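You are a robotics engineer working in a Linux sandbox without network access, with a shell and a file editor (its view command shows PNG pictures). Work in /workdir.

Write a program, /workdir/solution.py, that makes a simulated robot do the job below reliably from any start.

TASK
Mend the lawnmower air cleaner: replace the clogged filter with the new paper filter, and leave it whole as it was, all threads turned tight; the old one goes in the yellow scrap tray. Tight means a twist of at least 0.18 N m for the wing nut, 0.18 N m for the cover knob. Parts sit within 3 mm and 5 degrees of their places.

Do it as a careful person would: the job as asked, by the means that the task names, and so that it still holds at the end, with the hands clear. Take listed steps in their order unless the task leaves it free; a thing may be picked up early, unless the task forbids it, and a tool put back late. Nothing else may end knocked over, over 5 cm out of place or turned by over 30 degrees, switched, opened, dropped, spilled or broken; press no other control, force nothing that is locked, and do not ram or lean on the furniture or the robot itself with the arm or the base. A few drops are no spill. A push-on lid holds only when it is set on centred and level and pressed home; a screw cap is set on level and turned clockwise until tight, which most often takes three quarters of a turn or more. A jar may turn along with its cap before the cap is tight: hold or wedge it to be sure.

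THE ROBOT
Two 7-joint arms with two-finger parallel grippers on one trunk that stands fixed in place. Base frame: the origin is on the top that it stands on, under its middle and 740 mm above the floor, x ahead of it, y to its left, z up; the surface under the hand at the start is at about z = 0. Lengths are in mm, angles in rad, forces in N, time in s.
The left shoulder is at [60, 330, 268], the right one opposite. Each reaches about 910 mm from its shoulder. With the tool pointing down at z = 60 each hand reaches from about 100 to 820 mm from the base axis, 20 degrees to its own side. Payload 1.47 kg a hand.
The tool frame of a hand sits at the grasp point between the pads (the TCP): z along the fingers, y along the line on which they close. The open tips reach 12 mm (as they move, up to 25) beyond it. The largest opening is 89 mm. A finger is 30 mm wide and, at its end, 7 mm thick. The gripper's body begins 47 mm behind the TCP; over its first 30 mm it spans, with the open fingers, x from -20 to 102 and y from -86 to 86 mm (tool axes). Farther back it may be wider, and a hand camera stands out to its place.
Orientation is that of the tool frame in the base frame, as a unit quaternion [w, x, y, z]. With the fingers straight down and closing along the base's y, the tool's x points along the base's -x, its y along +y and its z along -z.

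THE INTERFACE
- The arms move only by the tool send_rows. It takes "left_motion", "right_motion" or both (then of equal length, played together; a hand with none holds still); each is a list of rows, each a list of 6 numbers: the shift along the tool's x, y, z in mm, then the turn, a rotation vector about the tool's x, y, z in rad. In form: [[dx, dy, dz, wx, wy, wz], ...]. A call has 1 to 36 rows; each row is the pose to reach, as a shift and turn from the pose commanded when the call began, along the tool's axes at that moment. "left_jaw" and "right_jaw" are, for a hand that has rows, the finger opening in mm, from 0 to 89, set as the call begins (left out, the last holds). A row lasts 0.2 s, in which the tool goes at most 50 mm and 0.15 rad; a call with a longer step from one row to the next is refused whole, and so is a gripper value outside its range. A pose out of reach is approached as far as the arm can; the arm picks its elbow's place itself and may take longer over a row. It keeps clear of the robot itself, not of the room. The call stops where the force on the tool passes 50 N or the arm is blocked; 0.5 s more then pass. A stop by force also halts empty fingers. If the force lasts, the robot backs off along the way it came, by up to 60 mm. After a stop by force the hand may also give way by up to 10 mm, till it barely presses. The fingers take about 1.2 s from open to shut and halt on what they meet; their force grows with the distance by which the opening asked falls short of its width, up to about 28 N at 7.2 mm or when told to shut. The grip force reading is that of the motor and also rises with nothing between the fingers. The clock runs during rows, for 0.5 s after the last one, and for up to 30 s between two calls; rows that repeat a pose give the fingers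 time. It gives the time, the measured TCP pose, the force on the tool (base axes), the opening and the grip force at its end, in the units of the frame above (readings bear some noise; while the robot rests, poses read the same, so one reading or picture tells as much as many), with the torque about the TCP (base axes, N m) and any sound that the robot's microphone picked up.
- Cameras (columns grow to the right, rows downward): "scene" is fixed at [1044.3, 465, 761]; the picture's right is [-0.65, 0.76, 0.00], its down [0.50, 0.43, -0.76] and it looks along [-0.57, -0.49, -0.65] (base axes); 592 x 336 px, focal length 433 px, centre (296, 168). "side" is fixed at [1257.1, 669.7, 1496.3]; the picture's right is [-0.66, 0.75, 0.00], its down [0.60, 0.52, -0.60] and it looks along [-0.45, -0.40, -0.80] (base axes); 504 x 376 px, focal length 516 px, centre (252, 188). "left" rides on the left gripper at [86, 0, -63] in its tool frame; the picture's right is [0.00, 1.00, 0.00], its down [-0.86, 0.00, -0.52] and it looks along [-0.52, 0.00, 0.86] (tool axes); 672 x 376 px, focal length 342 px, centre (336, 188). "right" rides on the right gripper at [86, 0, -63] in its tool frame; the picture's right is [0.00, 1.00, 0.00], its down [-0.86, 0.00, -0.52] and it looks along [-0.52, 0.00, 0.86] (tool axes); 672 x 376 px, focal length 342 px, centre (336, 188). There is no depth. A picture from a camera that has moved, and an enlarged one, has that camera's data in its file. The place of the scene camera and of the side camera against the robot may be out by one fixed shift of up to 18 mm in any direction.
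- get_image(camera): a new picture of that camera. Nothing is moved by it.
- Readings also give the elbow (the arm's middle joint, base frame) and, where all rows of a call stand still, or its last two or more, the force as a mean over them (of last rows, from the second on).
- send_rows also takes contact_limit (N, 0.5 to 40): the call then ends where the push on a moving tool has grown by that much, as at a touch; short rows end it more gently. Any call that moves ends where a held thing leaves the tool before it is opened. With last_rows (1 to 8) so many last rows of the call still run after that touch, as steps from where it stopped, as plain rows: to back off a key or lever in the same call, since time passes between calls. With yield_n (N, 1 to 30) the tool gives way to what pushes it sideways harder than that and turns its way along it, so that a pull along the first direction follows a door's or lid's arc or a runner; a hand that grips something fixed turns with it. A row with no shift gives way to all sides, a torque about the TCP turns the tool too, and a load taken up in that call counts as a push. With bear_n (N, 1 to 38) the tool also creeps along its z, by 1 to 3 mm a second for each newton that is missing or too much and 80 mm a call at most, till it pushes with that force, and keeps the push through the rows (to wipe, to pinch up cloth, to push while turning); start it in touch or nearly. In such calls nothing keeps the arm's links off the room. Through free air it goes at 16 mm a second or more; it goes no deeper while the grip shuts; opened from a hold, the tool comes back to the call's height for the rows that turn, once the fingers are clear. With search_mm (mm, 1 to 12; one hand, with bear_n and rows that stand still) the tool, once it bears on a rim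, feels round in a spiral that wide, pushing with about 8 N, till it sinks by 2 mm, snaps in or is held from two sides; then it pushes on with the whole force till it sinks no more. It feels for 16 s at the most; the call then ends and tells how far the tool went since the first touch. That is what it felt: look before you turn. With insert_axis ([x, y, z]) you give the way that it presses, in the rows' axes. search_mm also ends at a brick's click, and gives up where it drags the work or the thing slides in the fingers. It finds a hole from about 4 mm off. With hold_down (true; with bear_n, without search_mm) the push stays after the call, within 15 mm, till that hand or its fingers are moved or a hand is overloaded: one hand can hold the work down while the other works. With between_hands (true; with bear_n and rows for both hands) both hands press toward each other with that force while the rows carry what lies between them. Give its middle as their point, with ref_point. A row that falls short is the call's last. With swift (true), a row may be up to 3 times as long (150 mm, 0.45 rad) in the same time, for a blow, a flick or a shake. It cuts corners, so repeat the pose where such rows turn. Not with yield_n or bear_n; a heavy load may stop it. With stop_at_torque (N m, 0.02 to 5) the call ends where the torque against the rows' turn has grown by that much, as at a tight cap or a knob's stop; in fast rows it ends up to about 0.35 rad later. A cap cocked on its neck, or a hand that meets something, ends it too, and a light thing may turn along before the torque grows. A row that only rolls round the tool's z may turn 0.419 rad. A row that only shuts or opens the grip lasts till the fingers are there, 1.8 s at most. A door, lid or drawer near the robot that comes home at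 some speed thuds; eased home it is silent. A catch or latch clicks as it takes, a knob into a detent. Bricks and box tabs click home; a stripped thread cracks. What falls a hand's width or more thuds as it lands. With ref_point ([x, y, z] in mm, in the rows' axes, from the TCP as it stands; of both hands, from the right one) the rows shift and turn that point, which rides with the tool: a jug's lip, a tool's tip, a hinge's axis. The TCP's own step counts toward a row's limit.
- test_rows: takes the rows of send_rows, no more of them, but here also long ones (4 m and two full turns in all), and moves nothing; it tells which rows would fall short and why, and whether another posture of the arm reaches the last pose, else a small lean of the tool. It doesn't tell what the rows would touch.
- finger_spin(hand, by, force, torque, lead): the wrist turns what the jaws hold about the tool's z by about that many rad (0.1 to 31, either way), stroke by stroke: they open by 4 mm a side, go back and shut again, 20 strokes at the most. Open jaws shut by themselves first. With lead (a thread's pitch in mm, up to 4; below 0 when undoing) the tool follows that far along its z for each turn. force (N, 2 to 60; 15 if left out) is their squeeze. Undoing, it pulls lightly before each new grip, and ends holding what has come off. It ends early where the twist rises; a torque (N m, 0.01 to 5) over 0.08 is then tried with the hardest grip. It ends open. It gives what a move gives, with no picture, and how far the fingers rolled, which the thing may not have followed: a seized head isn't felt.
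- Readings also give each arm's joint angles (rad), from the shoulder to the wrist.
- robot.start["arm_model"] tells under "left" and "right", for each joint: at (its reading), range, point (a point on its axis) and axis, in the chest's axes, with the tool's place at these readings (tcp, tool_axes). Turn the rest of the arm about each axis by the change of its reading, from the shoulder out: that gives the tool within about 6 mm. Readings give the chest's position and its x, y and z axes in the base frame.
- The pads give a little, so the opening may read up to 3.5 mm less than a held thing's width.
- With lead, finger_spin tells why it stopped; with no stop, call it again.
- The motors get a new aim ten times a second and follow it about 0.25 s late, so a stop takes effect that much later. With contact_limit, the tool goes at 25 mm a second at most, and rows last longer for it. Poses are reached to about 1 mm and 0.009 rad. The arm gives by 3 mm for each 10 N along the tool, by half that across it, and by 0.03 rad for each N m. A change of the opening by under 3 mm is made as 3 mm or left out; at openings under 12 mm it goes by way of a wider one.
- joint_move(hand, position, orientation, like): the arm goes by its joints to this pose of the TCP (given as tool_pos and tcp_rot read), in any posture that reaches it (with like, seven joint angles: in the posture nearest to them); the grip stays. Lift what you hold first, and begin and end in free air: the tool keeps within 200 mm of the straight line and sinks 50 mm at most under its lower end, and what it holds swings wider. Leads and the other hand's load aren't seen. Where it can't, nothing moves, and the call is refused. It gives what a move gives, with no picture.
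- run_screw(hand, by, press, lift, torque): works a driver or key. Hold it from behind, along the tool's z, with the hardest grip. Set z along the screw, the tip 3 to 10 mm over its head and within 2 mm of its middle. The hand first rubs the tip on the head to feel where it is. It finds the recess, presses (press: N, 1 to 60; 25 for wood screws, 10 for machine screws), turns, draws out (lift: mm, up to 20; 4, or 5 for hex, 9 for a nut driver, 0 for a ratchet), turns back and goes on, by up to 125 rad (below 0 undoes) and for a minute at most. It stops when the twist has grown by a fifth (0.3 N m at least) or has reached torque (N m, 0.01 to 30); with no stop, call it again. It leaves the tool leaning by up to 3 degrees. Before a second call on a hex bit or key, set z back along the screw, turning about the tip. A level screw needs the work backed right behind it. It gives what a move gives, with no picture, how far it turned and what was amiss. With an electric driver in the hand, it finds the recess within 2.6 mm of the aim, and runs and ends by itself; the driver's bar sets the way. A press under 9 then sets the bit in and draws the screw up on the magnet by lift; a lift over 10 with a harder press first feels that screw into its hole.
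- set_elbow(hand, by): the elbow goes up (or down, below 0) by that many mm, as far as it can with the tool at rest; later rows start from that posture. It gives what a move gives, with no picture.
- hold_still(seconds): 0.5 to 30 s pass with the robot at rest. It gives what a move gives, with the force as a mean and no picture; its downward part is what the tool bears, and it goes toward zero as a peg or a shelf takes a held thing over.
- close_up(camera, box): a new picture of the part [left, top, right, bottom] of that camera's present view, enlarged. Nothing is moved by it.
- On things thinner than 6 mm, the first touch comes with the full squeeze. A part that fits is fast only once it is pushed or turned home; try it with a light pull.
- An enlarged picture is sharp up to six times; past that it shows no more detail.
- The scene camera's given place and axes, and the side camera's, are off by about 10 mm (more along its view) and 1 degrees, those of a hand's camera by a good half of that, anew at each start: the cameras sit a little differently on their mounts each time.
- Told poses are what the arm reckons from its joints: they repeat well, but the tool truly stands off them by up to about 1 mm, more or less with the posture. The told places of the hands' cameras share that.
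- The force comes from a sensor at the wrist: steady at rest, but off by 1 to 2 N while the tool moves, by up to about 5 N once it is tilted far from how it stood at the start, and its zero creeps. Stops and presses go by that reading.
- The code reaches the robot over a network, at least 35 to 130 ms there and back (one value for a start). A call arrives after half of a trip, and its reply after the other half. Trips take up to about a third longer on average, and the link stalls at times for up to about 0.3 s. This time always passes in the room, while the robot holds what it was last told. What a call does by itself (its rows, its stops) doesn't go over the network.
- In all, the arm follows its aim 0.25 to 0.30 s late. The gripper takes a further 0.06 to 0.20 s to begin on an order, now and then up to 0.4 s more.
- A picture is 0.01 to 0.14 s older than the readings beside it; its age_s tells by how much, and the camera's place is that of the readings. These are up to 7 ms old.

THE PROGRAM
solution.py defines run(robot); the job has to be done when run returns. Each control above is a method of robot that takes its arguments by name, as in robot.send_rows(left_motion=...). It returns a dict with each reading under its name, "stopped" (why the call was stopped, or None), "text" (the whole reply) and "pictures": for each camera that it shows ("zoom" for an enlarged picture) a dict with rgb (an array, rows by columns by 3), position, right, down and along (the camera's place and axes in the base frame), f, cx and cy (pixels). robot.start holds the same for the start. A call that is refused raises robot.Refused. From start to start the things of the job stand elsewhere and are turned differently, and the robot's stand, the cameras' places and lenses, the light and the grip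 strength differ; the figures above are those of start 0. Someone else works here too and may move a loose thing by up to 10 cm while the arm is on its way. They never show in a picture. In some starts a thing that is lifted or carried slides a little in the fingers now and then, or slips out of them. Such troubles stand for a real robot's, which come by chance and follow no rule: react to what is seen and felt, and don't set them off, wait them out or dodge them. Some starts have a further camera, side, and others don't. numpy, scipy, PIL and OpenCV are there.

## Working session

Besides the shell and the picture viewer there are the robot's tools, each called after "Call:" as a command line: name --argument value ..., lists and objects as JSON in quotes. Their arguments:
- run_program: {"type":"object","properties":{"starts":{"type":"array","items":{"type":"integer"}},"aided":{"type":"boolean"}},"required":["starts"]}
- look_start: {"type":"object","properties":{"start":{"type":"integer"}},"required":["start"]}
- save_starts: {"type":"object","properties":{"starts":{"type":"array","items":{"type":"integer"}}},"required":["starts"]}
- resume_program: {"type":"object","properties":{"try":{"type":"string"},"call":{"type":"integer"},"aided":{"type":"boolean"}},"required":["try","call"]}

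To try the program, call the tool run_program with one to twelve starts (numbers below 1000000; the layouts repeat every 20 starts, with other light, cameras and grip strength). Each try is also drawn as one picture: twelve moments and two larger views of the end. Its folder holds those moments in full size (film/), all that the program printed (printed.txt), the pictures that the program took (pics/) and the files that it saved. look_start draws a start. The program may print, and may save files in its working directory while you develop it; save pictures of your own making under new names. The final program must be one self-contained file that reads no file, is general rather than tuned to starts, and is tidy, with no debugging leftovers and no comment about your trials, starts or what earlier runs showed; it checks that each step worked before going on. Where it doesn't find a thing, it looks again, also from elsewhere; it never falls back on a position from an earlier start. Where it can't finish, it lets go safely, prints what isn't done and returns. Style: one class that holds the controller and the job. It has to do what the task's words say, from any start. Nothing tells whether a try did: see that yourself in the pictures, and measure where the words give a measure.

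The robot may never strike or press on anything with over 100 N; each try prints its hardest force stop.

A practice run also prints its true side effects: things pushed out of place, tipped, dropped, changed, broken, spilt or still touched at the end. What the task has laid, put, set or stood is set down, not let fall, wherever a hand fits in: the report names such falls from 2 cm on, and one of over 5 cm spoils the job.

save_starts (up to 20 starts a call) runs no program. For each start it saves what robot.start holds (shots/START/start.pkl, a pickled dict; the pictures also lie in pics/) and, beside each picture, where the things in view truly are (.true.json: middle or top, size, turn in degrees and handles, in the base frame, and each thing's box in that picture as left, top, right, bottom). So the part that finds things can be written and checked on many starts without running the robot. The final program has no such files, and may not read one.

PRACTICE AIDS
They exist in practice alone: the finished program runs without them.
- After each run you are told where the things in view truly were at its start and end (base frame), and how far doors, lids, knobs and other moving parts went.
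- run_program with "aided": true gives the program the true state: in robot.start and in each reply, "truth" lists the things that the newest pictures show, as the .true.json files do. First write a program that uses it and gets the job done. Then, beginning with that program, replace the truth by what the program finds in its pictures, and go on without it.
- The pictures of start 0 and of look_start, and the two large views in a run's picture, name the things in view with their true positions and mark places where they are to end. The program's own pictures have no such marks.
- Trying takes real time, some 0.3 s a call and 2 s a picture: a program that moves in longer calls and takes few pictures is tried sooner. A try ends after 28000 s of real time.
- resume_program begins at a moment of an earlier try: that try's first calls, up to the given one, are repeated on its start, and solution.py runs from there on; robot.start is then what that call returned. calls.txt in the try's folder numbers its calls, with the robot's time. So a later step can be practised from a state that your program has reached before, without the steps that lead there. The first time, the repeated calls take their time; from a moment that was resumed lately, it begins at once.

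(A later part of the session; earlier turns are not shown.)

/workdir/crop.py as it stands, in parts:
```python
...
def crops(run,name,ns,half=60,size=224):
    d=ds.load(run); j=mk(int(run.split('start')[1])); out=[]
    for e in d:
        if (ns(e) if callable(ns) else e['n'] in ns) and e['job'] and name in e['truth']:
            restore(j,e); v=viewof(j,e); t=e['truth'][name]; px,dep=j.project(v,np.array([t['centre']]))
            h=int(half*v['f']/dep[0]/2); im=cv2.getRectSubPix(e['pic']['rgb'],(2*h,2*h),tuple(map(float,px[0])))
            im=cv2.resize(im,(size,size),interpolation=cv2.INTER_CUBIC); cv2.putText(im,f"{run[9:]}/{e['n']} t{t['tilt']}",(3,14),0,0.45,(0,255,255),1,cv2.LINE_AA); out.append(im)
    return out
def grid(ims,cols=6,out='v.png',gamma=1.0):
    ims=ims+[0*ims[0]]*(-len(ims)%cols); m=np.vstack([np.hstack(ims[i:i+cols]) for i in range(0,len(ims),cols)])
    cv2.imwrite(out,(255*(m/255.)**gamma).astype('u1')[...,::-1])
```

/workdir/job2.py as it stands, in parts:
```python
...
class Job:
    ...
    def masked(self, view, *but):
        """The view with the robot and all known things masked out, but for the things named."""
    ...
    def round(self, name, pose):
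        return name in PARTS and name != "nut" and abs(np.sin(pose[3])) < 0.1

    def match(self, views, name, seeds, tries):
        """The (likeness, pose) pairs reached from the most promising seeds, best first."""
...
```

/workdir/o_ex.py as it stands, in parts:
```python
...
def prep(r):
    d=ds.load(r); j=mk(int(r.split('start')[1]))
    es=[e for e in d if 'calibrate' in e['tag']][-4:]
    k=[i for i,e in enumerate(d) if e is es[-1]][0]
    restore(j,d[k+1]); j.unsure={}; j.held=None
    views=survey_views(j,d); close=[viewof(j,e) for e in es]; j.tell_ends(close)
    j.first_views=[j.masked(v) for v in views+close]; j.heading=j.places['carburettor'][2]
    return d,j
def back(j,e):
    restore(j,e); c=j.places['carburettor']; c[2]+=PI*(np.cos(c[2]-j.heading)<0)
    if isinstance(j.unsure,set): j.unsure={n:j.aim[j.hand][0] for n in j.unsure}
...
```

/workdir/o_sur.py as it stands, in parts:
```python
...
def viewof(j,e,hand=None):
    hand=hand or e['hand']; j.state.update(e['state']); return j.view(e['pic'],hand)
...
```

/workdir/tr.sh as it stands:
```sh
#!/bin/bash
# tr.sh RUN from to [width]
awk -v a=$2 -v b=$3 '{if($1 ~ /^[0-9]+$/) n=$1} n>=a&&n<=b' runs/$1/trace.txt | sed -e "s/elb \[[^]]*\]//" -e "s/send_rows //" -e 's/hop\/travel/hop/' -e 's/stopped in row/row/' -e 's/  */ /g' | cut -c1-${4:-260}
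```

```bash
cd /workdir && cat > t_c.py <<'E'
from o_ex import *
d,j=prep('034_start4')
for n in (201,218,353,368,528,590,620):
    e=[e for e in d if e['n']<=n and e['job']][-1]; back(j,e)
    print(e['n'],{k:(np.round(p[:2]),round(np.degrees(p[2]))) for k,p in j.places.items() if k in('tray','nut','knob')},[ (k,e['truth'][k].get('centre'),e['truth'][k]['yaw'],e['truth'][k]['tilt']) for k in ('tray','nut','knob') if k in e['truth']])
E
python t_c.py; cat crop.py | head -40; ./tr.sh 034_start4 590 640 230
```

```text
201 {'tray': (array([360., 169.]), 90), 'knob': (array([129., -31.]), 189)} [('tray', [358.0, 170.0, 18.0], -90.0, 0), ('knob', [130.0, -33.0, 16.0], 28.0, 154)]
218 {'tray': (array([360., 169.]), 90), 'knob': (array([128., -32.]), 180)} [('tray', [358.0, 170.0, 18.0], -90.0, 0), ('knob', [129.0, -34.0, 16.0], 29.0, 155)]
353 {'tray': (array([360., 169.]), 90), 'knob': (array([360., -90.]), -15)} [('tray', [341.0, 166.0, 18.0], -85.0, 0), ('nut', [213.0, -43.0, 137.0], -92.0, 0), ('knob', [360.0, -91.0, 10.0], 22.0, 0)]
368 {'tray': (array([360., 169.]), 90), 'knob': (array([360., -90.]), -15)} [('tray', [335.0, 166.0, 18.0], -84.0, 0), ('nut', [213.0, -43.0, 137.0], -92.0, 0), ('knob', [360.0, -91.0, 10.0], 22.0, 0)]
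528 {'tray': (array([360., 169.]), 90), 'knob': (array([360., -90.]), -15), 'nut': (array([ 356., -111.]), 63)} [('tray', [331.0, 164.0, 18.0], -82.0, 0), ('nut', [57.0, 4.0, 7.0], 131.0, 0), ('knob', [356.0, -99.0, 10.0], 38.0, 0)]
588 {'tray': (array([360., 169.]), 90), 'knob': (array([360., -90.]), -15), 'nut': (array([57.,  5.]), 43)} [('tray', [331.0, 164.0, 18.0], -82.0, 0), ('nut', [57.0, 4.0, 7.0], 131.0, 0), ('knob', [244.0, 110.0, 10.0], -102.0, 0)]
620 {'tray': (array([360., 169.]), 90), 'knob': (array([360., -90.]), -15), 'nut': (array([57.,  4.]), 223)} [('tray', [331.0, 164.0, 18.0], -82.0, 0), ('nut', [57.0, 4.0, 7.0], 131.0, 0), ('knob', [244.0, 110.0, 10.0], -102.0, 0)]
from o_wall import *
def crops(run,name,ns,half=60,size=224):
    d=ds.load(run); j=mk(int(run.split('start')[1])); out=[]
    for e in d:
        if (ns(e) if callable(ns) else e['n'] in ns) and e['job'] and name in e['truth']:
            restore(j,e); v=viewof(j,e); t=e['truth'][name]; px,dep=j.project(v,np.array([t['centre']]))
            h=int(half*v['f']/dep[0]/2); im=cv2.getRectSubPix(e['pic']['rgb'],(2*h,2*h),tuple(map(float,px[0])))
            im=cv2.resize(im,(size,size),interpolation=cv2.INTER_CUBIC); cv2.putText(im,f"{run[9:]}/{e['n']} t{t['tilt']}",(3,14),0,0.45,(0,255,255),1,cv2.LINE_AA); out.append(im)
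    return out
def grid(ims,cols=6,out='v.png',gamma=1.0):
    ims=ims+[0*ims[0]]*(-len(ims)%cols); m=np.vstack([np.hstack(ims[i:i+cols]) for i in range(0,len(ims),cols)])
    cv2.imwrite(out,(255*(m/255.)**gamma).astype('u1')[...,::-1])
590 1262.0 l examine/look_around/hop [ 98.1 -64.9 120.6] lean 0.0 q [0. 0.8 0.4] F [0.6, 0.1, -0.9] Tz 0.03 w 88.8 None 
591 get_image examine/examine/look_around/look taken
592 test_rows examine/look_around/first_in_reach/reaches every row is in reach
593 1265.8 l examine/look_around/hop [128.9 24.6 209.5] lean 0.0 q [0.1 1.1 1.5] F [0.1, 0.3, -1.3] Tz 0.03 w 88.8 None 
594 get_image examine/examine/look_around/look taken
 NOTE nut 0.37 0.26 d[-0.7 1.2] h39/131.0 tip0.0 z0 | 0.34 0.18 d[2.9 5. ] h35/131.0 tip1.6 z0 | 0.36 0.18 d[-1.2 -2. ] h193/131.0 tip2.3 z0 | 0.36 0.16 d[3.7 5.1] h220/131.0 tip-1.6 z0 | -0.02 0.20 d[ 0.5 -7.6] h112/131.0 tip-1.6
595 test_rows fetch/pick/first_in_reach/reaches left hand would fall short: row 13, 14, 15, 16, 17, 18, 19, 20, 21, 22, 23, 24, 25, 26, 27, 28, 29, 30, 31 (row 13: the arm would meet the robot's body; short by 1.0 mm and 0.052 rad
596 test_rows fetch/pick/first_in_reach/reaches left hand would fall short: row 14 (row 14: the arm would meet the robot's body; short by 7.0 mm and 0.017 rad; no clear posture reaches the last pose from here; it does with the too
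597 1272.6 l fetch/pick/first_in_reach/go_home [129.3 24.7 329.6] lean 0.0 q [0.1 1.4 1.5] F [0.1, 0.4, -1.3] Tz 0.02 w 88.8 None 
598 1275.2 joint_move l fetch/pick/first_in_reach/go_home [350.1 165.2 379.8] lean 0.0 q [ 0. 1.6 -0. ] F [0.6, -0.2, -1.3] Tz 0.04 w 88.8 None 
TROUBLE no way of reaching the nut was found
599 1276.1 l recover/recover/jaws [350.2 165.2 379.8] lean 0.0 q [ 0. 1.6 -0. ] F [0.5, -0.2, -1.1] Tz 0.03 w 88.8 None 
600 test_rows fetch/pick/first_in_reach/reaches every row is in reach
601 1283.0 l fetch/pick/hop [102.4 18.7 53.2] lean 0.95 q [ 1. 1.2 -2.8] F [0.5, 0.2, -1.0] Tz 0.07 w 51.5 None 
602 get_image fetch/pick/locate/look taken
 NOTE nut 0.51 0.25 d[-0.1 0.4] h223/131.0 tip0.0 z0 | 0.43 0.10 d[3.7 2.1] h151/131.0 tip0.0 z0
603 1284.3 l erect/fetch/pick/travel [103.2 18. 53.7] lean 0.95 q [ 1. 1.2 -2.8] F [0.2, 0.4, -1.1] Tz 0.09 w 51.5 None 
604 1287.4 l erect/fetch/pick/slide [79.3 10.8 36.3] lean 0.95 q [ 1.1 1.1 -2.8] F [0.3, 0.2, -1.2] Tz 0.07 w 51.5 None ["left hand out of reach, approached as far as the arm can: row 12 (row 12: the arm would meet the robot's bod
TROUBLE a pose was out of reach
605 1288.7 l recover/recover/jaws [79.3 10.8 36.2] lean 0.95 q [ 1.1 1.1 -2.8] F [0.6, 0.3, -1.1] Tz 0.06 w 67.5 None 
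606 1292.0 l recover/recover [115.8 24.5 66.3] lean 0.95 q [ 0.9 1.2 -2.7] F [-0.9, 0.0, -0.9] Tz -0.01 w 67.5 None row 6 (left hand): the force on the tool changed by as much as was asked; the commanded pose now lies on the row's
607 test_rows fetch/pick/first_in_reach/reaches left hand would fall short: row 10 (row 10: the arm would meet the robot's body; short by 10.0 mm and 0.017 rad; no clear posture reaches the last pose from here; it does with the to
608 1294.9 l fetch/pick/first_in_reach/go_home [116.8 25. 330.8] lean 0.95 q [ 0.7 1.7 -2.1] F [0.4, 0.2, -1.0] Tz 0.05 w 67.5 None 
609 1298.1 joint_move l fetch/pick/first_in_reach/go_home [350.1 165.2 380.4] lean 0.0 q [ 0. 1.6 -0. ] F [-0.2, -0.3, -1.6] Tz 0.03 w 67.5 None 
TROUBLE no way of reaching the nut was found
610 1299.4 l recover/recover/jaws [350.1 165.1 380.2] lean 0.0 q [ 0. 1.6 -0. ] F [-0.3, -0.1, -1.3] Tz 0.03 w 83.5 None 
611 test_rows fetch/pick/first_in_reach/reaches every row is in reach
612 1306.1 l fetch/pick/hop [103. 20.4 52.9] lean 0.95 q [ 1.1 1.1 -2.8] F [0.2, 0.4, -0.7] Tz 0.1 w 51.5 None 
613 get_image fetch/pick/locate/look taken
 NOTE nut 0.46 0.21 d[0.1 0.5] h410/131.0 tip0.0 z0 | 0.42 0.13 d[ 9. -3.5] h302/131.0 tip0.0 z0
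 NOTE nut 0.50 0.11 d[3.2 3. ] h38/131.0 tip0.0 z0 | -0.13 0.14 d[-12.4 79.3] h7/131.0 tip0.0 z0 | -0.13 0.12 d[ -9.3 122.6] h11/131.0 tip0.0 z0 | -0.14 0.13 d[-5.7 69.7] h12/131.0 tip0.0 z0
614 test_rows examine/look_around/first_in_reach/reaches every row is in reach
615 test_rows examine/look_around/hop/reaches every row is in reach
616 1315.5 l examine/look_around/hop [114.9 61.6 119.9] lean 0.0 q [0.6 1. 1.7] F [0.0, 0.3, -0.7] Tz 0.03 w 88.8 None 
617 get_image examine/examine/look_around/look taken
618 test_rows examine/look_around/first_in_reach/reaches every row is in reach
619 1320.1 l examine/look_around/hop [ 96.8 -66.3 119.9] lean 0.01 q [0.1 0.7 0.4] F [0.5, 0.3, -1.3] Tz 0.03 w 88.8 None 
620 get_image examine/examine/look_around/look taken
621 test_rows examine/look_around/first_in_reach/reaches every row is in reach
622 1322.9 l examine/look_around/hop [121.5 -32.1 208.9] lean 0.0 q [0.3 1.1 0.6] F [0.2, -0.2, -1.2] Tz 0.03 w 88.8 None 
623 get_image examine/examine/look_around/look taken
 NOTE nut 0.39 0.29 d[-0.1 1. ] h38/131.0 tip0.0 z0 | 0.32 0.20 d[-3.5 6.2] h16/131.0 tip1.6 z0 | 0.35 0.15 d[6.7 2.8] h312/131.0 tip1.6 z0 | 0.32 0.21 d[ 0.4 -7.9] h118/131.0 tip-1.6 z0 | 0.32 0.19 d[0.8 7. ] h43/131.0 tip-1.6 z0
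624 test_rows fetch/pick/first_in_reach/reaches every row is in reach
625 1334.5 l fetch/pick/hop [103.4 17.6 54.4] lean 0.95 q [ 1. 1.1 -2.8] F [0.3, 0.0, -1.1] Tz 0.05 w 51.5 None 
626 1336.2 l erect/fetch/pick/travel [102.6 18.1 53.4] lean 0.95 q [ 1. 1.1 -2.8] F [0.0, -0.1, -0.9] Tz 0.03 w 51.5 None 
627 1339.3 l erect/fetch/pick/slide [78.2 11.6 35.3] lean 0.95 q [ 1.1 1.1 -2.8] F [0.2, 0.5, -0.8] Tz 0.11 w 51.5 None ["left hand out of reach, approached as far as the arm can: row 12 (row 12: the arm would meet the robot's bod
TROUBLE a pose was out of reach
628 1340.6 l recover/recover/jaws [78.3 11.7 35.3] lean 0.95 q [ 1.1 1.1 -2.8] F [0.1, 0.4, -1.0] Tz 0.1 w 67.5 None 
629 1343.9 l recover/recover [117.1 27.6 67. ] lean 0.95 q [ 0.9 1.2 -2.7] F [-2.0, 0.3, -1.2] Tz -0.07 w 67.2 None row 6 (left hand): the force on the tool changed by as much as was asked; the commanded pose now lies on the row's
630 test_rows fetch/pick/first_in_reach/reaches left hand would fall short: row 10 (row 10: the arm would meet the robot's body; short by 7.0 mm and 0.017 rad; no clear posture reaches the last pose from here; it does with the too
631 test_rows fetch/pick/first_in_reach/reaches left hand would fall short: row 19 (row 19: the arm would meet the robot's body; short by 30.0 mm and 0.052 rad; no clear posture reaches the last pose from here)
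632 1347.1 l fetch/pick/first_in_reach/go_home [118. 27.9 330.7] lean 0.95 q [ 0.8 1.7 -2.2] F [0.5, 0.0, -1.4] Tz 0.03 w 67.5 None 
633 1350.3 joint_move l fetch/pick/first_in_reach/go_home [350.2 165.2 380.2] lean 0.0 q [ 0. 1.6 -0. ] F [-0.1, 0.7, -1.3] Tz 0.03 w 67.5 None 
TROUBLE no way of reaching the nut was found
634 1351.6 l recover/recover/jaws [350.1 165.1 380. ] lean 0.0 q [ 0. 1.6 -0. ] F [0.1, 0.8, -1.4] Tz 0.03 w 83.5 None 
635 test_rows fetch/pick/first_in_reach/reaches every row is in reach
636 1358.4 l fetch/pick/hop [103.1 17.4 53.5] lean 0.95 q [ 1. 1.2 -2.8] F [0.3, 0.3, -0.8] Tz 0.07 w 51.5 None 
637 get_image fetch/pick/locate/look taken
 NOTE nut 0.52 0.18 d[0.5 1. ] h227/131.0 tip0.0 z0 | 0.49 0.13 d[3.8 3.4] h33/131.0 tip0.0 z0
 NOTE nut 0.52 0.24 d[0.1 0.6] h42/131.0 tip0.0 z0 | -0.15 0.13 d[-10. 70.4] h48/131.0 tip0.0 z0 | -0.17 0.11 d[ 0.8 110.6] h147/131.0 tip0.0 z0 | -0.17 0.16 d[ 91.7 -84.4] h24/131.0 tip0.0 z10
638 1360.5 l erect/fetch/pick/travel [102.9 17.4 53.9] lean 0.95 q [ 1. 1.2 -2.8] F [0.5, 0.4, -0.6] Tz 0.08 w 51.5 None 
639 1363.6 l erect/fetch/pick/slide [79.2 10.2 36.1] lean 0.95 q [ 1.1 1.1 -2.8] F [0.3, 0.2, -0.8] Tz 0.07 w 51.5 None ["left hand out of reach, approached as far as the arm can: row 12 (row 12: the arm would meet the robot's bod
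TROUBLE a pose was out of reach
```

```bash
cd /workdir && cat runs/034_start12/printed.txt; grep -n "STEP\|TROUBLE\|MOVED" runs/034_start12/trace.txt | cut -c1-150 | head -40; cat > t_c.py <<'E'
from o_ex import *
d,j=prep('034_start12')
for e in d:
    if e['job'] and 170<e['n']<720 and 'cover' in e['now']:
        t=e['truth']['cover']; print(e['n'],e['tag'][-30:],e['hand'][0],t['centre'],t['tilt'],t['yaw'],end=' | ')
print(); print(j.wall,{k:np.round(p,1) for k,p in j.places.items()})
E
python t_c.py | cut -c1-2500
```

```text
knob: 180 90 0 => tilt 0 [1. 1.] call 175
cover:  at call 415 erect/fetch/examine/examine Trouble: the cover is nowhere to be seen.
  at call 622 erect/fetch/examine/examine Trouble: the cover is nowhere to be seen.
  at call 628 erect/fetch/examine/examine/use/stow/hop/travel Trouble: a pose was out of reach.
 11(!est 0 d7 call 708) => tilt 0 [1. 0.] call 728
cover: 0 => tilt 0 [-1.  1.] call 781
CRASH 801 KeyError('cap') [('fetch', 1188), ('unscrew', 1102), ('play', 271), ('order', 1371)]
main right calls 801 sim 1418.9 cpu 177
1:STEP survey ()
30:STEP remove ('knob',)
79:STEP toss ('knob', Generator(PCG64) at 0x7F8B164A7300)
98:STEP erect ('knob',)
212:STEP park ('knob',)
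222:STEP remove ('cover',)
244:STEP toss ('cover', Generator(PCG64) at 0x7F8B164A7300)
266:STEP erect ('cover',)
582:TROUBLE the cover is nowhere to be seen
886:TROUBLE the cover is nowhere to be seen
893:TROUBLE a pose was out of reach
1028:STEP park ('cover',)
1035:STEP toss ('cover', Generator(PCG64) at 0x7F8B164A7300)
1053:   MOVED tray [515. 150.  18.] [519. 151.  18.]
1059:STEP erect ('cover',)
1093:STEP park ('cover',)
1102:STEP remove ('nut',)
175 erect/look r [228.0, 14.0, 113.0] 0 -164.0 | 183 park/set_down/locate/look r [228.0, 14.0, 113.0] 0 -164.0 | 186 _carburettor/look_at_stud/look r [228.0, 14.0, 113.0] 0 -164.0 | 201 remove/set_down/locate/look r [310.0, 201.0, 41.0] 0 -156.0 | 205 fetch/pick/locate/look r [310.0, 201.0, 41.0] 0 -156.0 | 222 fetch/examine/examine/look r [212.0, 251.0, 47.0] 11 33.0 | 224 _carburettor/look_at_stud/look r [212.0, 251.0, 47.0] 11 33.0 | 229 sightings/<genexpr>/tour/look r [212.0, 251.0, 47.0] 11 33.0 | 232 amine/examine/look_around/look r [212.0, 251.0, 47.0] 11 33.0 | 236 amine/examine/look_around/look r [212.0, 251.0, 47.0] 11 33.0 | 240 amine/examine/look_around/look r [212.0, 251.0, 47.0] 11 33.0 | 245 sightings/<genexpr>/tour/look r [212.0, 251.0, 47.0] 11 33.0 | 248 sightings/<genexpr>/tour/look r [212.0, 251.0, 47.0] 11 33.0 | 254 sightings/<genexpr>/tour/look r [212.0, 251.0, 47.0] 11 33.0 | 258 sightings/<genexpr>/tour/look r [212.0, 251.0, 47.0] 11 33.0 | 264 sightings/<genexpr>/tour/look l [212.0, 251.0, 47.0] 11 33.0 | 267 sightings/<genexpr>/tour/look l [212.0, 251.0, 47.0] 11 33.0 | 270 amine/examine/look_around/look l [212.0, 251.0, 47.0] 11 33.0 | 273 amine/examine/look_around/look l [212.0, 251.0, 47.0] 11 33.0 | 276 amine/examine/look_around/look l [212.0, 251.0, 47.0] 11 33.0 | 279 amine/examine/look_around/look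 l [212.0, 251.0, 47.0] 11 33.0 | 283 amine/examine/look_around/look l [212.0, 251.0, 47.0] 11 33.0 | 286 amine/examine/look_around/look l [212.0, 251.0, 47.0] 11 33.0 | 291 amine/examine/look_around/look l [212.0, 251.0, 47.0] 11 33.0 | 294 amine/examine/look_around/look l [212.0, 251.0, 47.0] 11 33.0 | 297 amine/examine/look_around/look l [212.0, 251.0, 47.0] 11 33.0 | 300 amine/examine/look_around/look l [212.0, 251.0, 47.0] 11 33.0 | 303 amine/examine/look_around/look l [212.0, 251.0, 47.0] 11 33.0 | 306 amine/examine/look_around/look l [212.0, 251.0, 47.0] 11 33.0 | 309 amine/examine/look_around/look l [212.0, 251.0, 47.0] 11 33.0 | 312 amine/examine/look_around/look l [212.0, 251.0, 47.0] 11 33.0 | 315 amine/examine/look_around/look l [212.0, 251.0, 47.0] 11 33.0 | 318 amine/examine/look_around/look l [212.0, 251.0, 47.0] 11 33.0 | 321 amine/examine/look_around/look l [212.0, 251.0, 47.0] 11 33.0 | 324 amine/examine/look_around/look l [212.0, 251.0, 47.0] 11 33.0 | 327 amine/examine/look_around/look l [212.0, 251.0, 47.0] 11 33.0 | 330 amine/examine/look_around/look l [212.0, 251.0, 47.0] 11 33.0 | 334 amine/examine/look_aro
(array([ 0.70492758, -0.70927929]), np.float64(623.2226805364875)) {'leaflet': array([627. , -32.8,  -2.2,   0. ,   0. ]), 'carburettor': array([226.3,  13.1,   3.4,   0. ,   0. ]), 'tray': array([513.5, 149.6,   0.8,   0. ,   0. ]), 'new filter': array([ 245.1, -194.5,    0. ,    0. ,    0. ])}
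```

```bash
cd /workdir && grep -A1 -E "^(229|240|245|276|708) " runs/034_start12/trace.txt | grep NOTE | cut -c1-330; cat > t_c.py <<'E'
from o_ex import *
grid(crops('034_start12','cover',[229,232,236,240,270,273,276,708],half=220,size=250),4,gamma=0.8)
E
python t_c.py
```

```text
   NOTE cover 0.55 0.15 d[ 6.2 -8.4] h329/33.0 tip1.6 z0 | 0.52 0.13 d[ 6.3 -0.7] h-8/33.0 tip1.6 z0 | 0.50 0.15 d[-7.6 -1.2] h0/33.0 tip0.0 z0 | 0.45 0.16 d[-13.5  -2.9] h90/33.0 tip1.6 z0
   NOTE cover 0.42 0.09 d[1.8 3.7] h-0/33.0 tip0.0 z0 | 0.42 0.09 d[-3.1  3.3] h-0/33.0 tip0.0 z0 | 0.38 0.10 d[ 6.2 -5. ] h326/33.0 tip1.6 z0 | 0.38 0.09 d[ 6.3 -5. ] h326/33.0 tip1.6 z0 | 0.34 0.10 d[0.7 3.4] h35/33.0 tip1.6 z0 | 0.34 0.11 d[0.9 3. ] h35/33.0 tip1.6 z0 | 0.33 0.08 d[-13.3   5.6] h56/33.0 tip1.6 z0 | 0.30 0.09 
   NOTE cover 0.16 0.08 d[  48.7 -431. ] h345/33.0 tip1.6 z0 | 0.15 0.06 d[  47.1 -430.3] h195/33.0 tip1.6 z0 | 0.22 0.04 d[  39.8 -400.4] h95/33.0 tip1.6 z0 | 0.21 0.05 d[  49.6 -408.8] h60/33.0 tip1.6 z0
   NOTE cover 0.06 0.11 d[ -24.1 -251.8] h213/33.0 tip1.6 z10 | 0.05 0.17 d[ -25.  -253.3] h189/33.0 tip1.6 z10 | 0.05 0.12 d[ -27.8 -238.1] h-0/33.0 tip0.0 z10 | 0.04 0.09 d[ -30.7 -255.9] h322/33.0 tip1.6 z10 | 0.04 0.09 d[ -25.1 -257.4] h-15/33.0 tip1.6 z10 | 0.03 0.08 d[ -33.1 -257.3] h160/33.0 tip1.6 z10 | 0.02 0.10 d[ -30.
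   NOTE cover 0.42 0.09 d[-1.8  6.5] h-0/33.0 tip0.0 z0 | 0.42 0.09 d[-1.8  6.5] h-0/33.0 tip0.0 z0 | 0.38 0.10 d[ 6.5 -3.7] h328/33.0 tip1.6 z0 | 0.34 0.11 d[0.1 3.3] h31/33.0 tip1.6 z0 | 0.34 0.11 d[0.6 2.9] h30/33.0 tip1.6 z0 | 0.33 0.09 d[11.8 -2.6] h337/33.0 tip1.6 z0 | 0.29 0.08 d[-14.1  -5.9] h253/33.0 tip1.6 z0 | 0.29 0.
```

View /workdir/v.png

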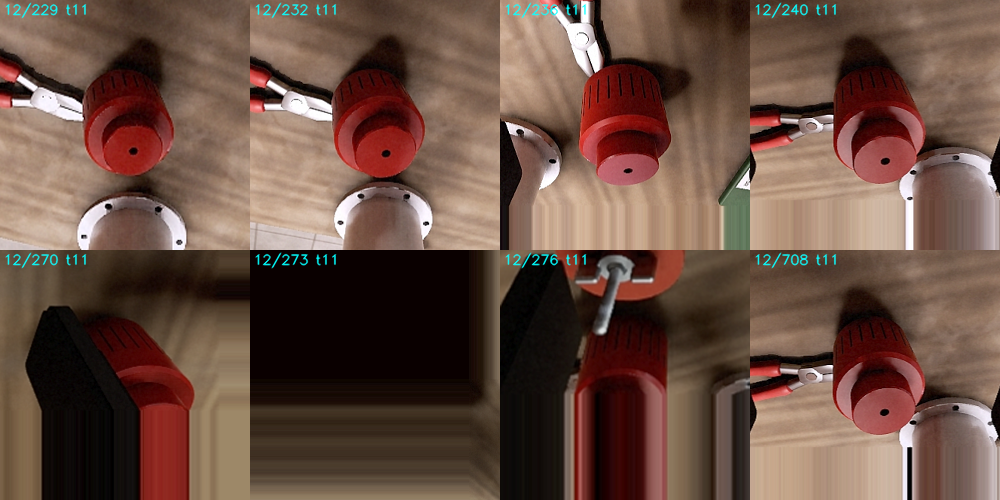

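```bash
cd /workdir && grep -l look_around runs/0[23]*/trace.txt | sed 's/runs\///; s/\/trace.txt//' | tr '\n' ' '; cat > t_tray.py <<'E'
from o_ex import *
for r in sys.argv[1:]:
    d,j=prep(r); groups=[]
    for k,e in enumerate(d):
        if not(e['job'] and 'look_around' in e['tag']): continue
        if groups and groups[-1][0]==k-1 and len(groups[-1][1])<3 and e['n']-groups[-1][1][-1]['n']<12: groups[-1][0]=k; groups[-1][1].append(e)
        else: groups.append([k,[e]])
    n=0
    for _,g in groups:
        views=[]
        name=sorted(g[0]['job']['unsure'])[0]
        if np.linalg.norm(g[0]['job']['places'][name][:2]-g[0]['job']['places']['tray'][:2])>200: continue
        n+=1
        if n>4: break
        for e in g: back(j,e); views.append(viewof(j,e))
        t=g[-1]['truth']['tray']; views=[j.masked(v,'tray',name) for v in views]
        l,p=j.match(views,'tray',[j.places['tray']],1)[0]
        print(r,g[-1]['n'],name,'stale',np.round(j.places['tray'][:2]-t['centre'][:2]),'new',np.round(p[:2]-t['centre'][:2]),round((np.degrees(p[2])-t['yaw']+90)%180-90),'like',round(l,2))
E
python t_tray.py 034_start4 034_start9 034_start12 034_start1
```

```text
028_start3 028_start9 030_start3 030_start9 031_start1 031_start10 031_start12 031_start4 031_start7 031_start9 033_start124 033_start127 034_start1 034_start10 034_start12 034_start4 034_start9 034_start4 314 cover stale [-1. -1.] new [ 0. -0.] -1 like 0.86
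034_start4 353 cover stale [19.  3.] new [ 0. -0.] 1 like 1.53
034_start4 368 cover stale [25.  3.] new [40.  4.] 0 like 0.85
034_start4 384 cover stale [29.  5.] new [39.  6.] 2 like 0.89
034_start9 324 knob stale [2. 1.] new [ 1. -0.] 0 like 0.7
034_start9 482 cover stale [2. 1.] new [0. 1.] 0 like 1.34
034_start9 638 nut stale [2. 1.] new [-2. -2.] 1 like 0.94
034_start12 352 cover stale [-1. -0.] new [-1.  2.] 1 like 1.33
034_start12 361 cover stale [-1. -0.] new [-4. -1.] 0 like 1.27
034_start12 771 cover stale [-5. -1.] new [-0. -3.] 1 like 1.0
034_start1 82 knob stale [1. 1.] new [2. 1.] 0 like 2.04
034_start1 94 knob stale [1. 1.] new [1. 2.] 0 like 2.05
034_start1 103 knob stale [1. 1.] new [-1. -1.] -1 like 1.44
```

```bash
cd /workdir && grep -h -A1 "look_around/look" runs/03*/trace.txt | grep "NOTE \(cover\|old filter\|new filter\)" | python -c "
import sys,re
rows=[]
for l in sys.stdin:
    name=re.match(r'\s*NOTE (cover|old filter|new filter)',l).group(1)
    c=[(float(a)+2*float(b),float(a),float(b),round((float(x)**2+float(y)**2)**.5)) for a,b,x,y in re.findall(r'(-?\d\.\d\d) (\d\.\d\d) d\[\s*(-?[\d.]+)\s+(-?[\d.]+)\s*\]',l)]
    if c: rows.append((name,)+max(c))
for near in (True,False):
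    print('true' if near else 'false',sorted((round(r[1],2),r[0][0]) for r in rows if (r[4]<25)==near))
"
```

```text
true [(0.42, 'c'), (0.43, 'c'), (0.44, 'c'), (0.44, 'c'), (0.44, 'c'), (0.45, 'c'), (0.45, 'c'), (0.45, 'c'), (0.45, 'c'), (0.45, 'c'), (0.45, 'c'), (0.46, 'c'), (0.46, 'c'), (0.46, 'c'), (0.46, 'c'), (0.46, 'c'), (0.46, 'c'), (0.47, 'c'), (0.47, 'c'), (0.47, 'c'), (0.47, 'c'), (0.47, 'c'), (0.47, 'c'), (0.47, 'c'), (0.48, 'c'), (0.49, 'c'), (0.49, 'c'), (0.49, 'c'), (0.5, 'c'), (0.5, 'c'), (0.51, 'c'), (0.52, 'c'), (0.53, 'c'), (0.54, 'c'), (0.56, 'c'), (0.56, 'c'), (0.56, 'c'), (0.58, 'c'), (0.59, 'c'), (0.6, 'c'), (0.6, 'c'), (0.62, 'n'), (0.64, 'n'), (0.65, 'c'), (0.65, 'c'), (0.65, 'c'), (0.66, 'c'), (0.66, 'c'), (0.67, 'c'), (0.67, 'c'), (0.67, 'c'), (0.69, 'c'), (0.73, 'c'), (0.78, 'c'), (1.02, 'c'), (1.11, 'c'), (1.11, 'c'), (1.12, 'c'), (1.12, 'c'), (1.12, 'c'), (1.12, 'c'), (1.13, 'c'), (1.16, 'c'), (1.18, 'c'), (1.18, 'c'), (1.2, 'c'), (1.21, 'c'), (1.21, 'c'), (1.21, 'c'), (1.22, 'c'), (1.26, 'c'), (1.27, 'c'), (1.28, 'c'), (1.28, 'c'), (1.29, 'c'), (1.29, 'c'), (1.3, 'c'), (1.31, 'c'), (1.32, 'c'), (1.32, 'c'), (1.33, 'c'), (1.33, 'c'), (1.38, 'c'), (1.38, 'c'), (1.39, 'c'), (1.39, 'c'), (1.42, 'c'), (1.42, 'c'), (1.44, 'c')]
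false [(0.06, 'c'), (0.06, 'c'), (0.08, 'c'), (0.08, 'c'), (0.08, 'c'), (0.12, 'c'), (0.12, 'c'), (0.16, 'c'), (0.17, 'c'), (0.18, 'c'), (0.18, 'c'), (0.18, 'c'), (0.21, 'c'), (0.22, 'c'), (0.23, 'c'), (0.23, 'c'), (0.24, 'c'), (0.25, 'c'), (0.27, 'c'), (0.29, 'c'), (0.3, 'c'), (0.3, 'c'), (0.32, 'c'), (0.36, 'c'), (0.39, 'c'), (0.39, 'c'), (0.45, 'c')]
```

```bash
cd /workdir && for r in runs/03*; do grep -h -A1 "look_around/look" $r/trace.txt | grep "NOTE \(cover\|old filter\|new filter\)" | python -c "
import sys,re
rows=[]
for l in sys.stdin:
    c=[(float(a)+2*float(b),float(a),float(b),round((float(x)**2+float(y)**2)**.5)) for a,b,x,y in re.findall(r'(-?\d\.\d\d) (\d\.\d\d) d\[\s*(-?[\d.]+)\s+(-?[\d.]+)\s*\]',l)]
    if c: rows.append(max(c))
x=[round(r[0],2) for r in rows if r[3]<25 and r[0]<0.9]
if x: print('$r',x)
"; done; cat runs/031_start*/printed.txt | grep cover | cut -c1-200
```

```text
runs/030_start9 [0.73, 0.65]
runs/031_start4 [0.78]
runs/031_start7 [0.65, 0.48, 0.67, 0.47, 0.65, 0.45, 0.67, 0.46, 0.42, 0.43, 0.45, 0.47, 0.67, 0.45, 0.47, 0.45, 0.45, 0.46, 0.69, 0.5, 0.44, 0.46, 0.44, 0.66, 0.47, 0.49, 0.46, 0.46, 0.46, 0.66, 0.47, 0.45, 0.44, 0.47, 0.47]
runs/033_start127 [0.62, 0.64]
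runs/034_start12 [0.6, 0.59, 0.5, 0.51, 0.58, 0.53, 0.56, 0.54, 0.52, 0.49, 0.49, 0.56, 0.6]
runs/034_start4 [0.56]
cover: 90 0 => tilt 0 [-2. -0.] call 194
cover: 90 0 => tilt 0 [-1. -1.] call 254
cover: 90 90 0 => tilt 0 [0. 1.] call 334
cover: 90 0 => tilt 0 [-1. -1.] call 413
cover: 90o 0 => tilt 0 [-0.  0.] call 290
cover: 0 => tilt 0 [0. 0.] call 327
cover:  at call 282 erect/fetch/examine/examine Trouble: the cover could not be made out.
  at call 367 erect/fetch/examine/examine Trouble: the cover could not be made out.
  at call 452 erect/fetch/examine/examine Trouble: the cover could not be made out.
  at call 537 erect/fetch/examine/examine Trouble: the cover could not be made out.
  at call 622 erect/fetch/examine/examine Trouble: the cover could not be made out.
  at call 699 erect/fetch/examine/examine Trouble: the cover could not be made out.
CRASH 699 RuntimeError('the cover could not be made out') [('run', 1321), ('run', 1314), ('attempt', 1267), ('attempt', 1180)]
cover: 90  at call 138 erect/fetch/pick Trouble: the fingers touched something on the way to the cover.
 90  at call 154 erect/fetch/pick Trouble: the fingers touched something on the way to the cover.
 90  at call 170 erect/fetch/pick Trouble: the fingers touched something on the way to the cover.
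 90 90  at call 201 erect/fetch/pick Trouble: the fingers touched something on the way to the cover.
 90  at call 217 erect/fetch/pick Trouble: the fingers touched something on the way to the cover.
 90  at call 233 erect/fetch/pick Trouble: the fingers touched something on the way to the cover.
CRASH 233 RuntimeError('the fingers touched something on the way to the cover') [('run', 1321), ('run', 1314), ('attempt', 1267), ('attempt', 1180)]
```

```bash
cd /workdir && cat > t_c.py <<'E'
from o_ex import *
ims=[]
for r,name in (('031_start7','cover'),('033_start127','new filter'),('030_start9','cover'),('031_start4','cover'),('034_start4','cover')):
    ns=[];last=None
    for l in open(f'runs/{r}/trace.txt'):
        if 'look_around/look' in l: last=int(l.split()[0])
        elif last and 'NOTE '+name in l:
            import re
            c=[(float(a)+2*float(b),round((float(x)**2+float(y)**2)**.5)) for a,b,x,y in re.findall(r'(-?\d\.\d\d) (\d\.\d\d) d\[\s*(-?[\d.]+)\s+(-?[\d.]+)\s*\]',l)]
            if c and max(c)[0]<0.9 and max(c)[1]<25: ns.append(last); print(r,last,l[:230].strip()) if len(ns)<3 else 0
            last=None
        else: last=None
    ims+=crops(r,name,ns[:2],half=220,size=250)
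grid(ims,4,gamma=0.8)
E
python t_c.py
```

```text
031_start7 195 NOTE cover 0.49 0.08 d[0.4 0.9] h0/-155.0 tip0.0 z10 | 0.38 0.07 d[0.5 3.2] h249/-155.0 tip1.6 z10 | 0.37 0.07 d[-2.3 -4. ] h0/-155.0 tip0.0 z0 | 0.34 0.07 d[ 2.1 -4.3] h264/-155.0 tip1.6 z0 | 0.34 0.07 d[-6.1 -2.3] h7/-155.0 t
031_start7 216 NOTE cover 0.16 0.14 d[-6.6  7.6] h115/-155.0 tip1.6 z0 | 0.15 0.12 d[-7.   4.4] h202/-155.0 tip1.6 z0 | 0.14 0.17 d[-11.1   5.4] h83/-155.0 tip1.6 z0 | 0.14 0.15 d[-11.2  20.6] h114/-155.0 tip1.6 z10 | 0.14 0.11 d[  2.3 -11.3]
033_start127 204 NOTE new filter 0.38 0.12 d[-1.6 -3.5] h0/-30.0 tip0.0 z0 | 0.14 0.08 d[ 0.8 -3.4] h165/-30.0 tip1.6 z0 | 0.14 0.09 d[ 0.5 -6. ] h347/-30.0 tip1.6 z0 | 0.14 0.08 d[ 1.2 -2.9] h-13/-30.0 tip1.6 z0 | 0.13 0.08 d[ 0.1 -3.5] h164/-
033_start127 216 NOTE new filter 0.40 0.12 d[-1.5 -3.6] h0/-30.0 tip0.0 z0 | 0.15 0.08 d[-0.3 -3.2] h166/-30.0 tip1.6 z0 | 0.14 0.09 d[ 3.5 -2.2] h-18/-30.0 tip1.6 z0 | 0.14 0.08 d[ 0.8 -0.6] h163/-30.0 tip1.6 z0 | 0.14 0.08 d[ 3.2 -2.2] h339/-
030_start9 354 NOTE cover 0.43 0.15 d[ 0.2 19.8] h89/-1.0 tip1.6 z0 | 0.43 0.15 d[ 0.2 19.8] h90/-1.0 tip1.6 z0 | 0.32 0.08 d[ 2.1 13.7] h0/-1.0 tip0.0 z0 | 0.32 0.08 d[ 1.1 13.9] h-0/-1.0 tip0.0 z0 | 0.14 0.07 d[ 1.5 -3.6] h-0/-1.0 tip3.1 z0
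030_start9 452 NOTE cover 0.45 0.10 d[-0.1 12.9] h90/-1.0 tip1.6 z0 | 0.36 0.08 d[2.9 9.8] h65/-1.0 tip1.6 z0 | 0.32 0.07 d[1.7 4. ] h0/-1.0 tip0.0 z0 | 0.31 0.07 d[3.5 6.5] h-0/-1.0 tip0.0 z0 | 0.14 0.06 d[ 4.  -3.4] h-0/-1.0 tip3.1 z0 | 0.1
031_start4 256 NOTE cover 0.41 0.18 d[-1.   1.7] h184/94.0 tip1.6 z0 | 0.40 0.19 d[-1.1  2.2] h184/94.0 tip1.6 z0 | 0.30 0.09 d[10.3 -0.7] h343/94.0 tip1.6 z0 | 0.28 0.07 d[9.2 1.6] h-1/94.0 tip1.6 z0 | 0.26 0.08 d[15.6  7.9] h-0/94.0 tip0.0
034_start4 405 NOTE cover 0.40 0.08 d[1.8 5.2] h91/-38.0 tip1.6 z0 | 0.35 0.09 d[-5.   4.7] h182/-38.0 tip1.6 z0 | 0.33 0.08 d[-3.6  7.7] h54/-38.0 tip1.6 z0 | 0.30 0.08 d[-2.5  4.3] h321/-38.0 tip1.6 z0 | 0.12 0.05 d[11.8 27.8] h-0/-38.0 tip
```

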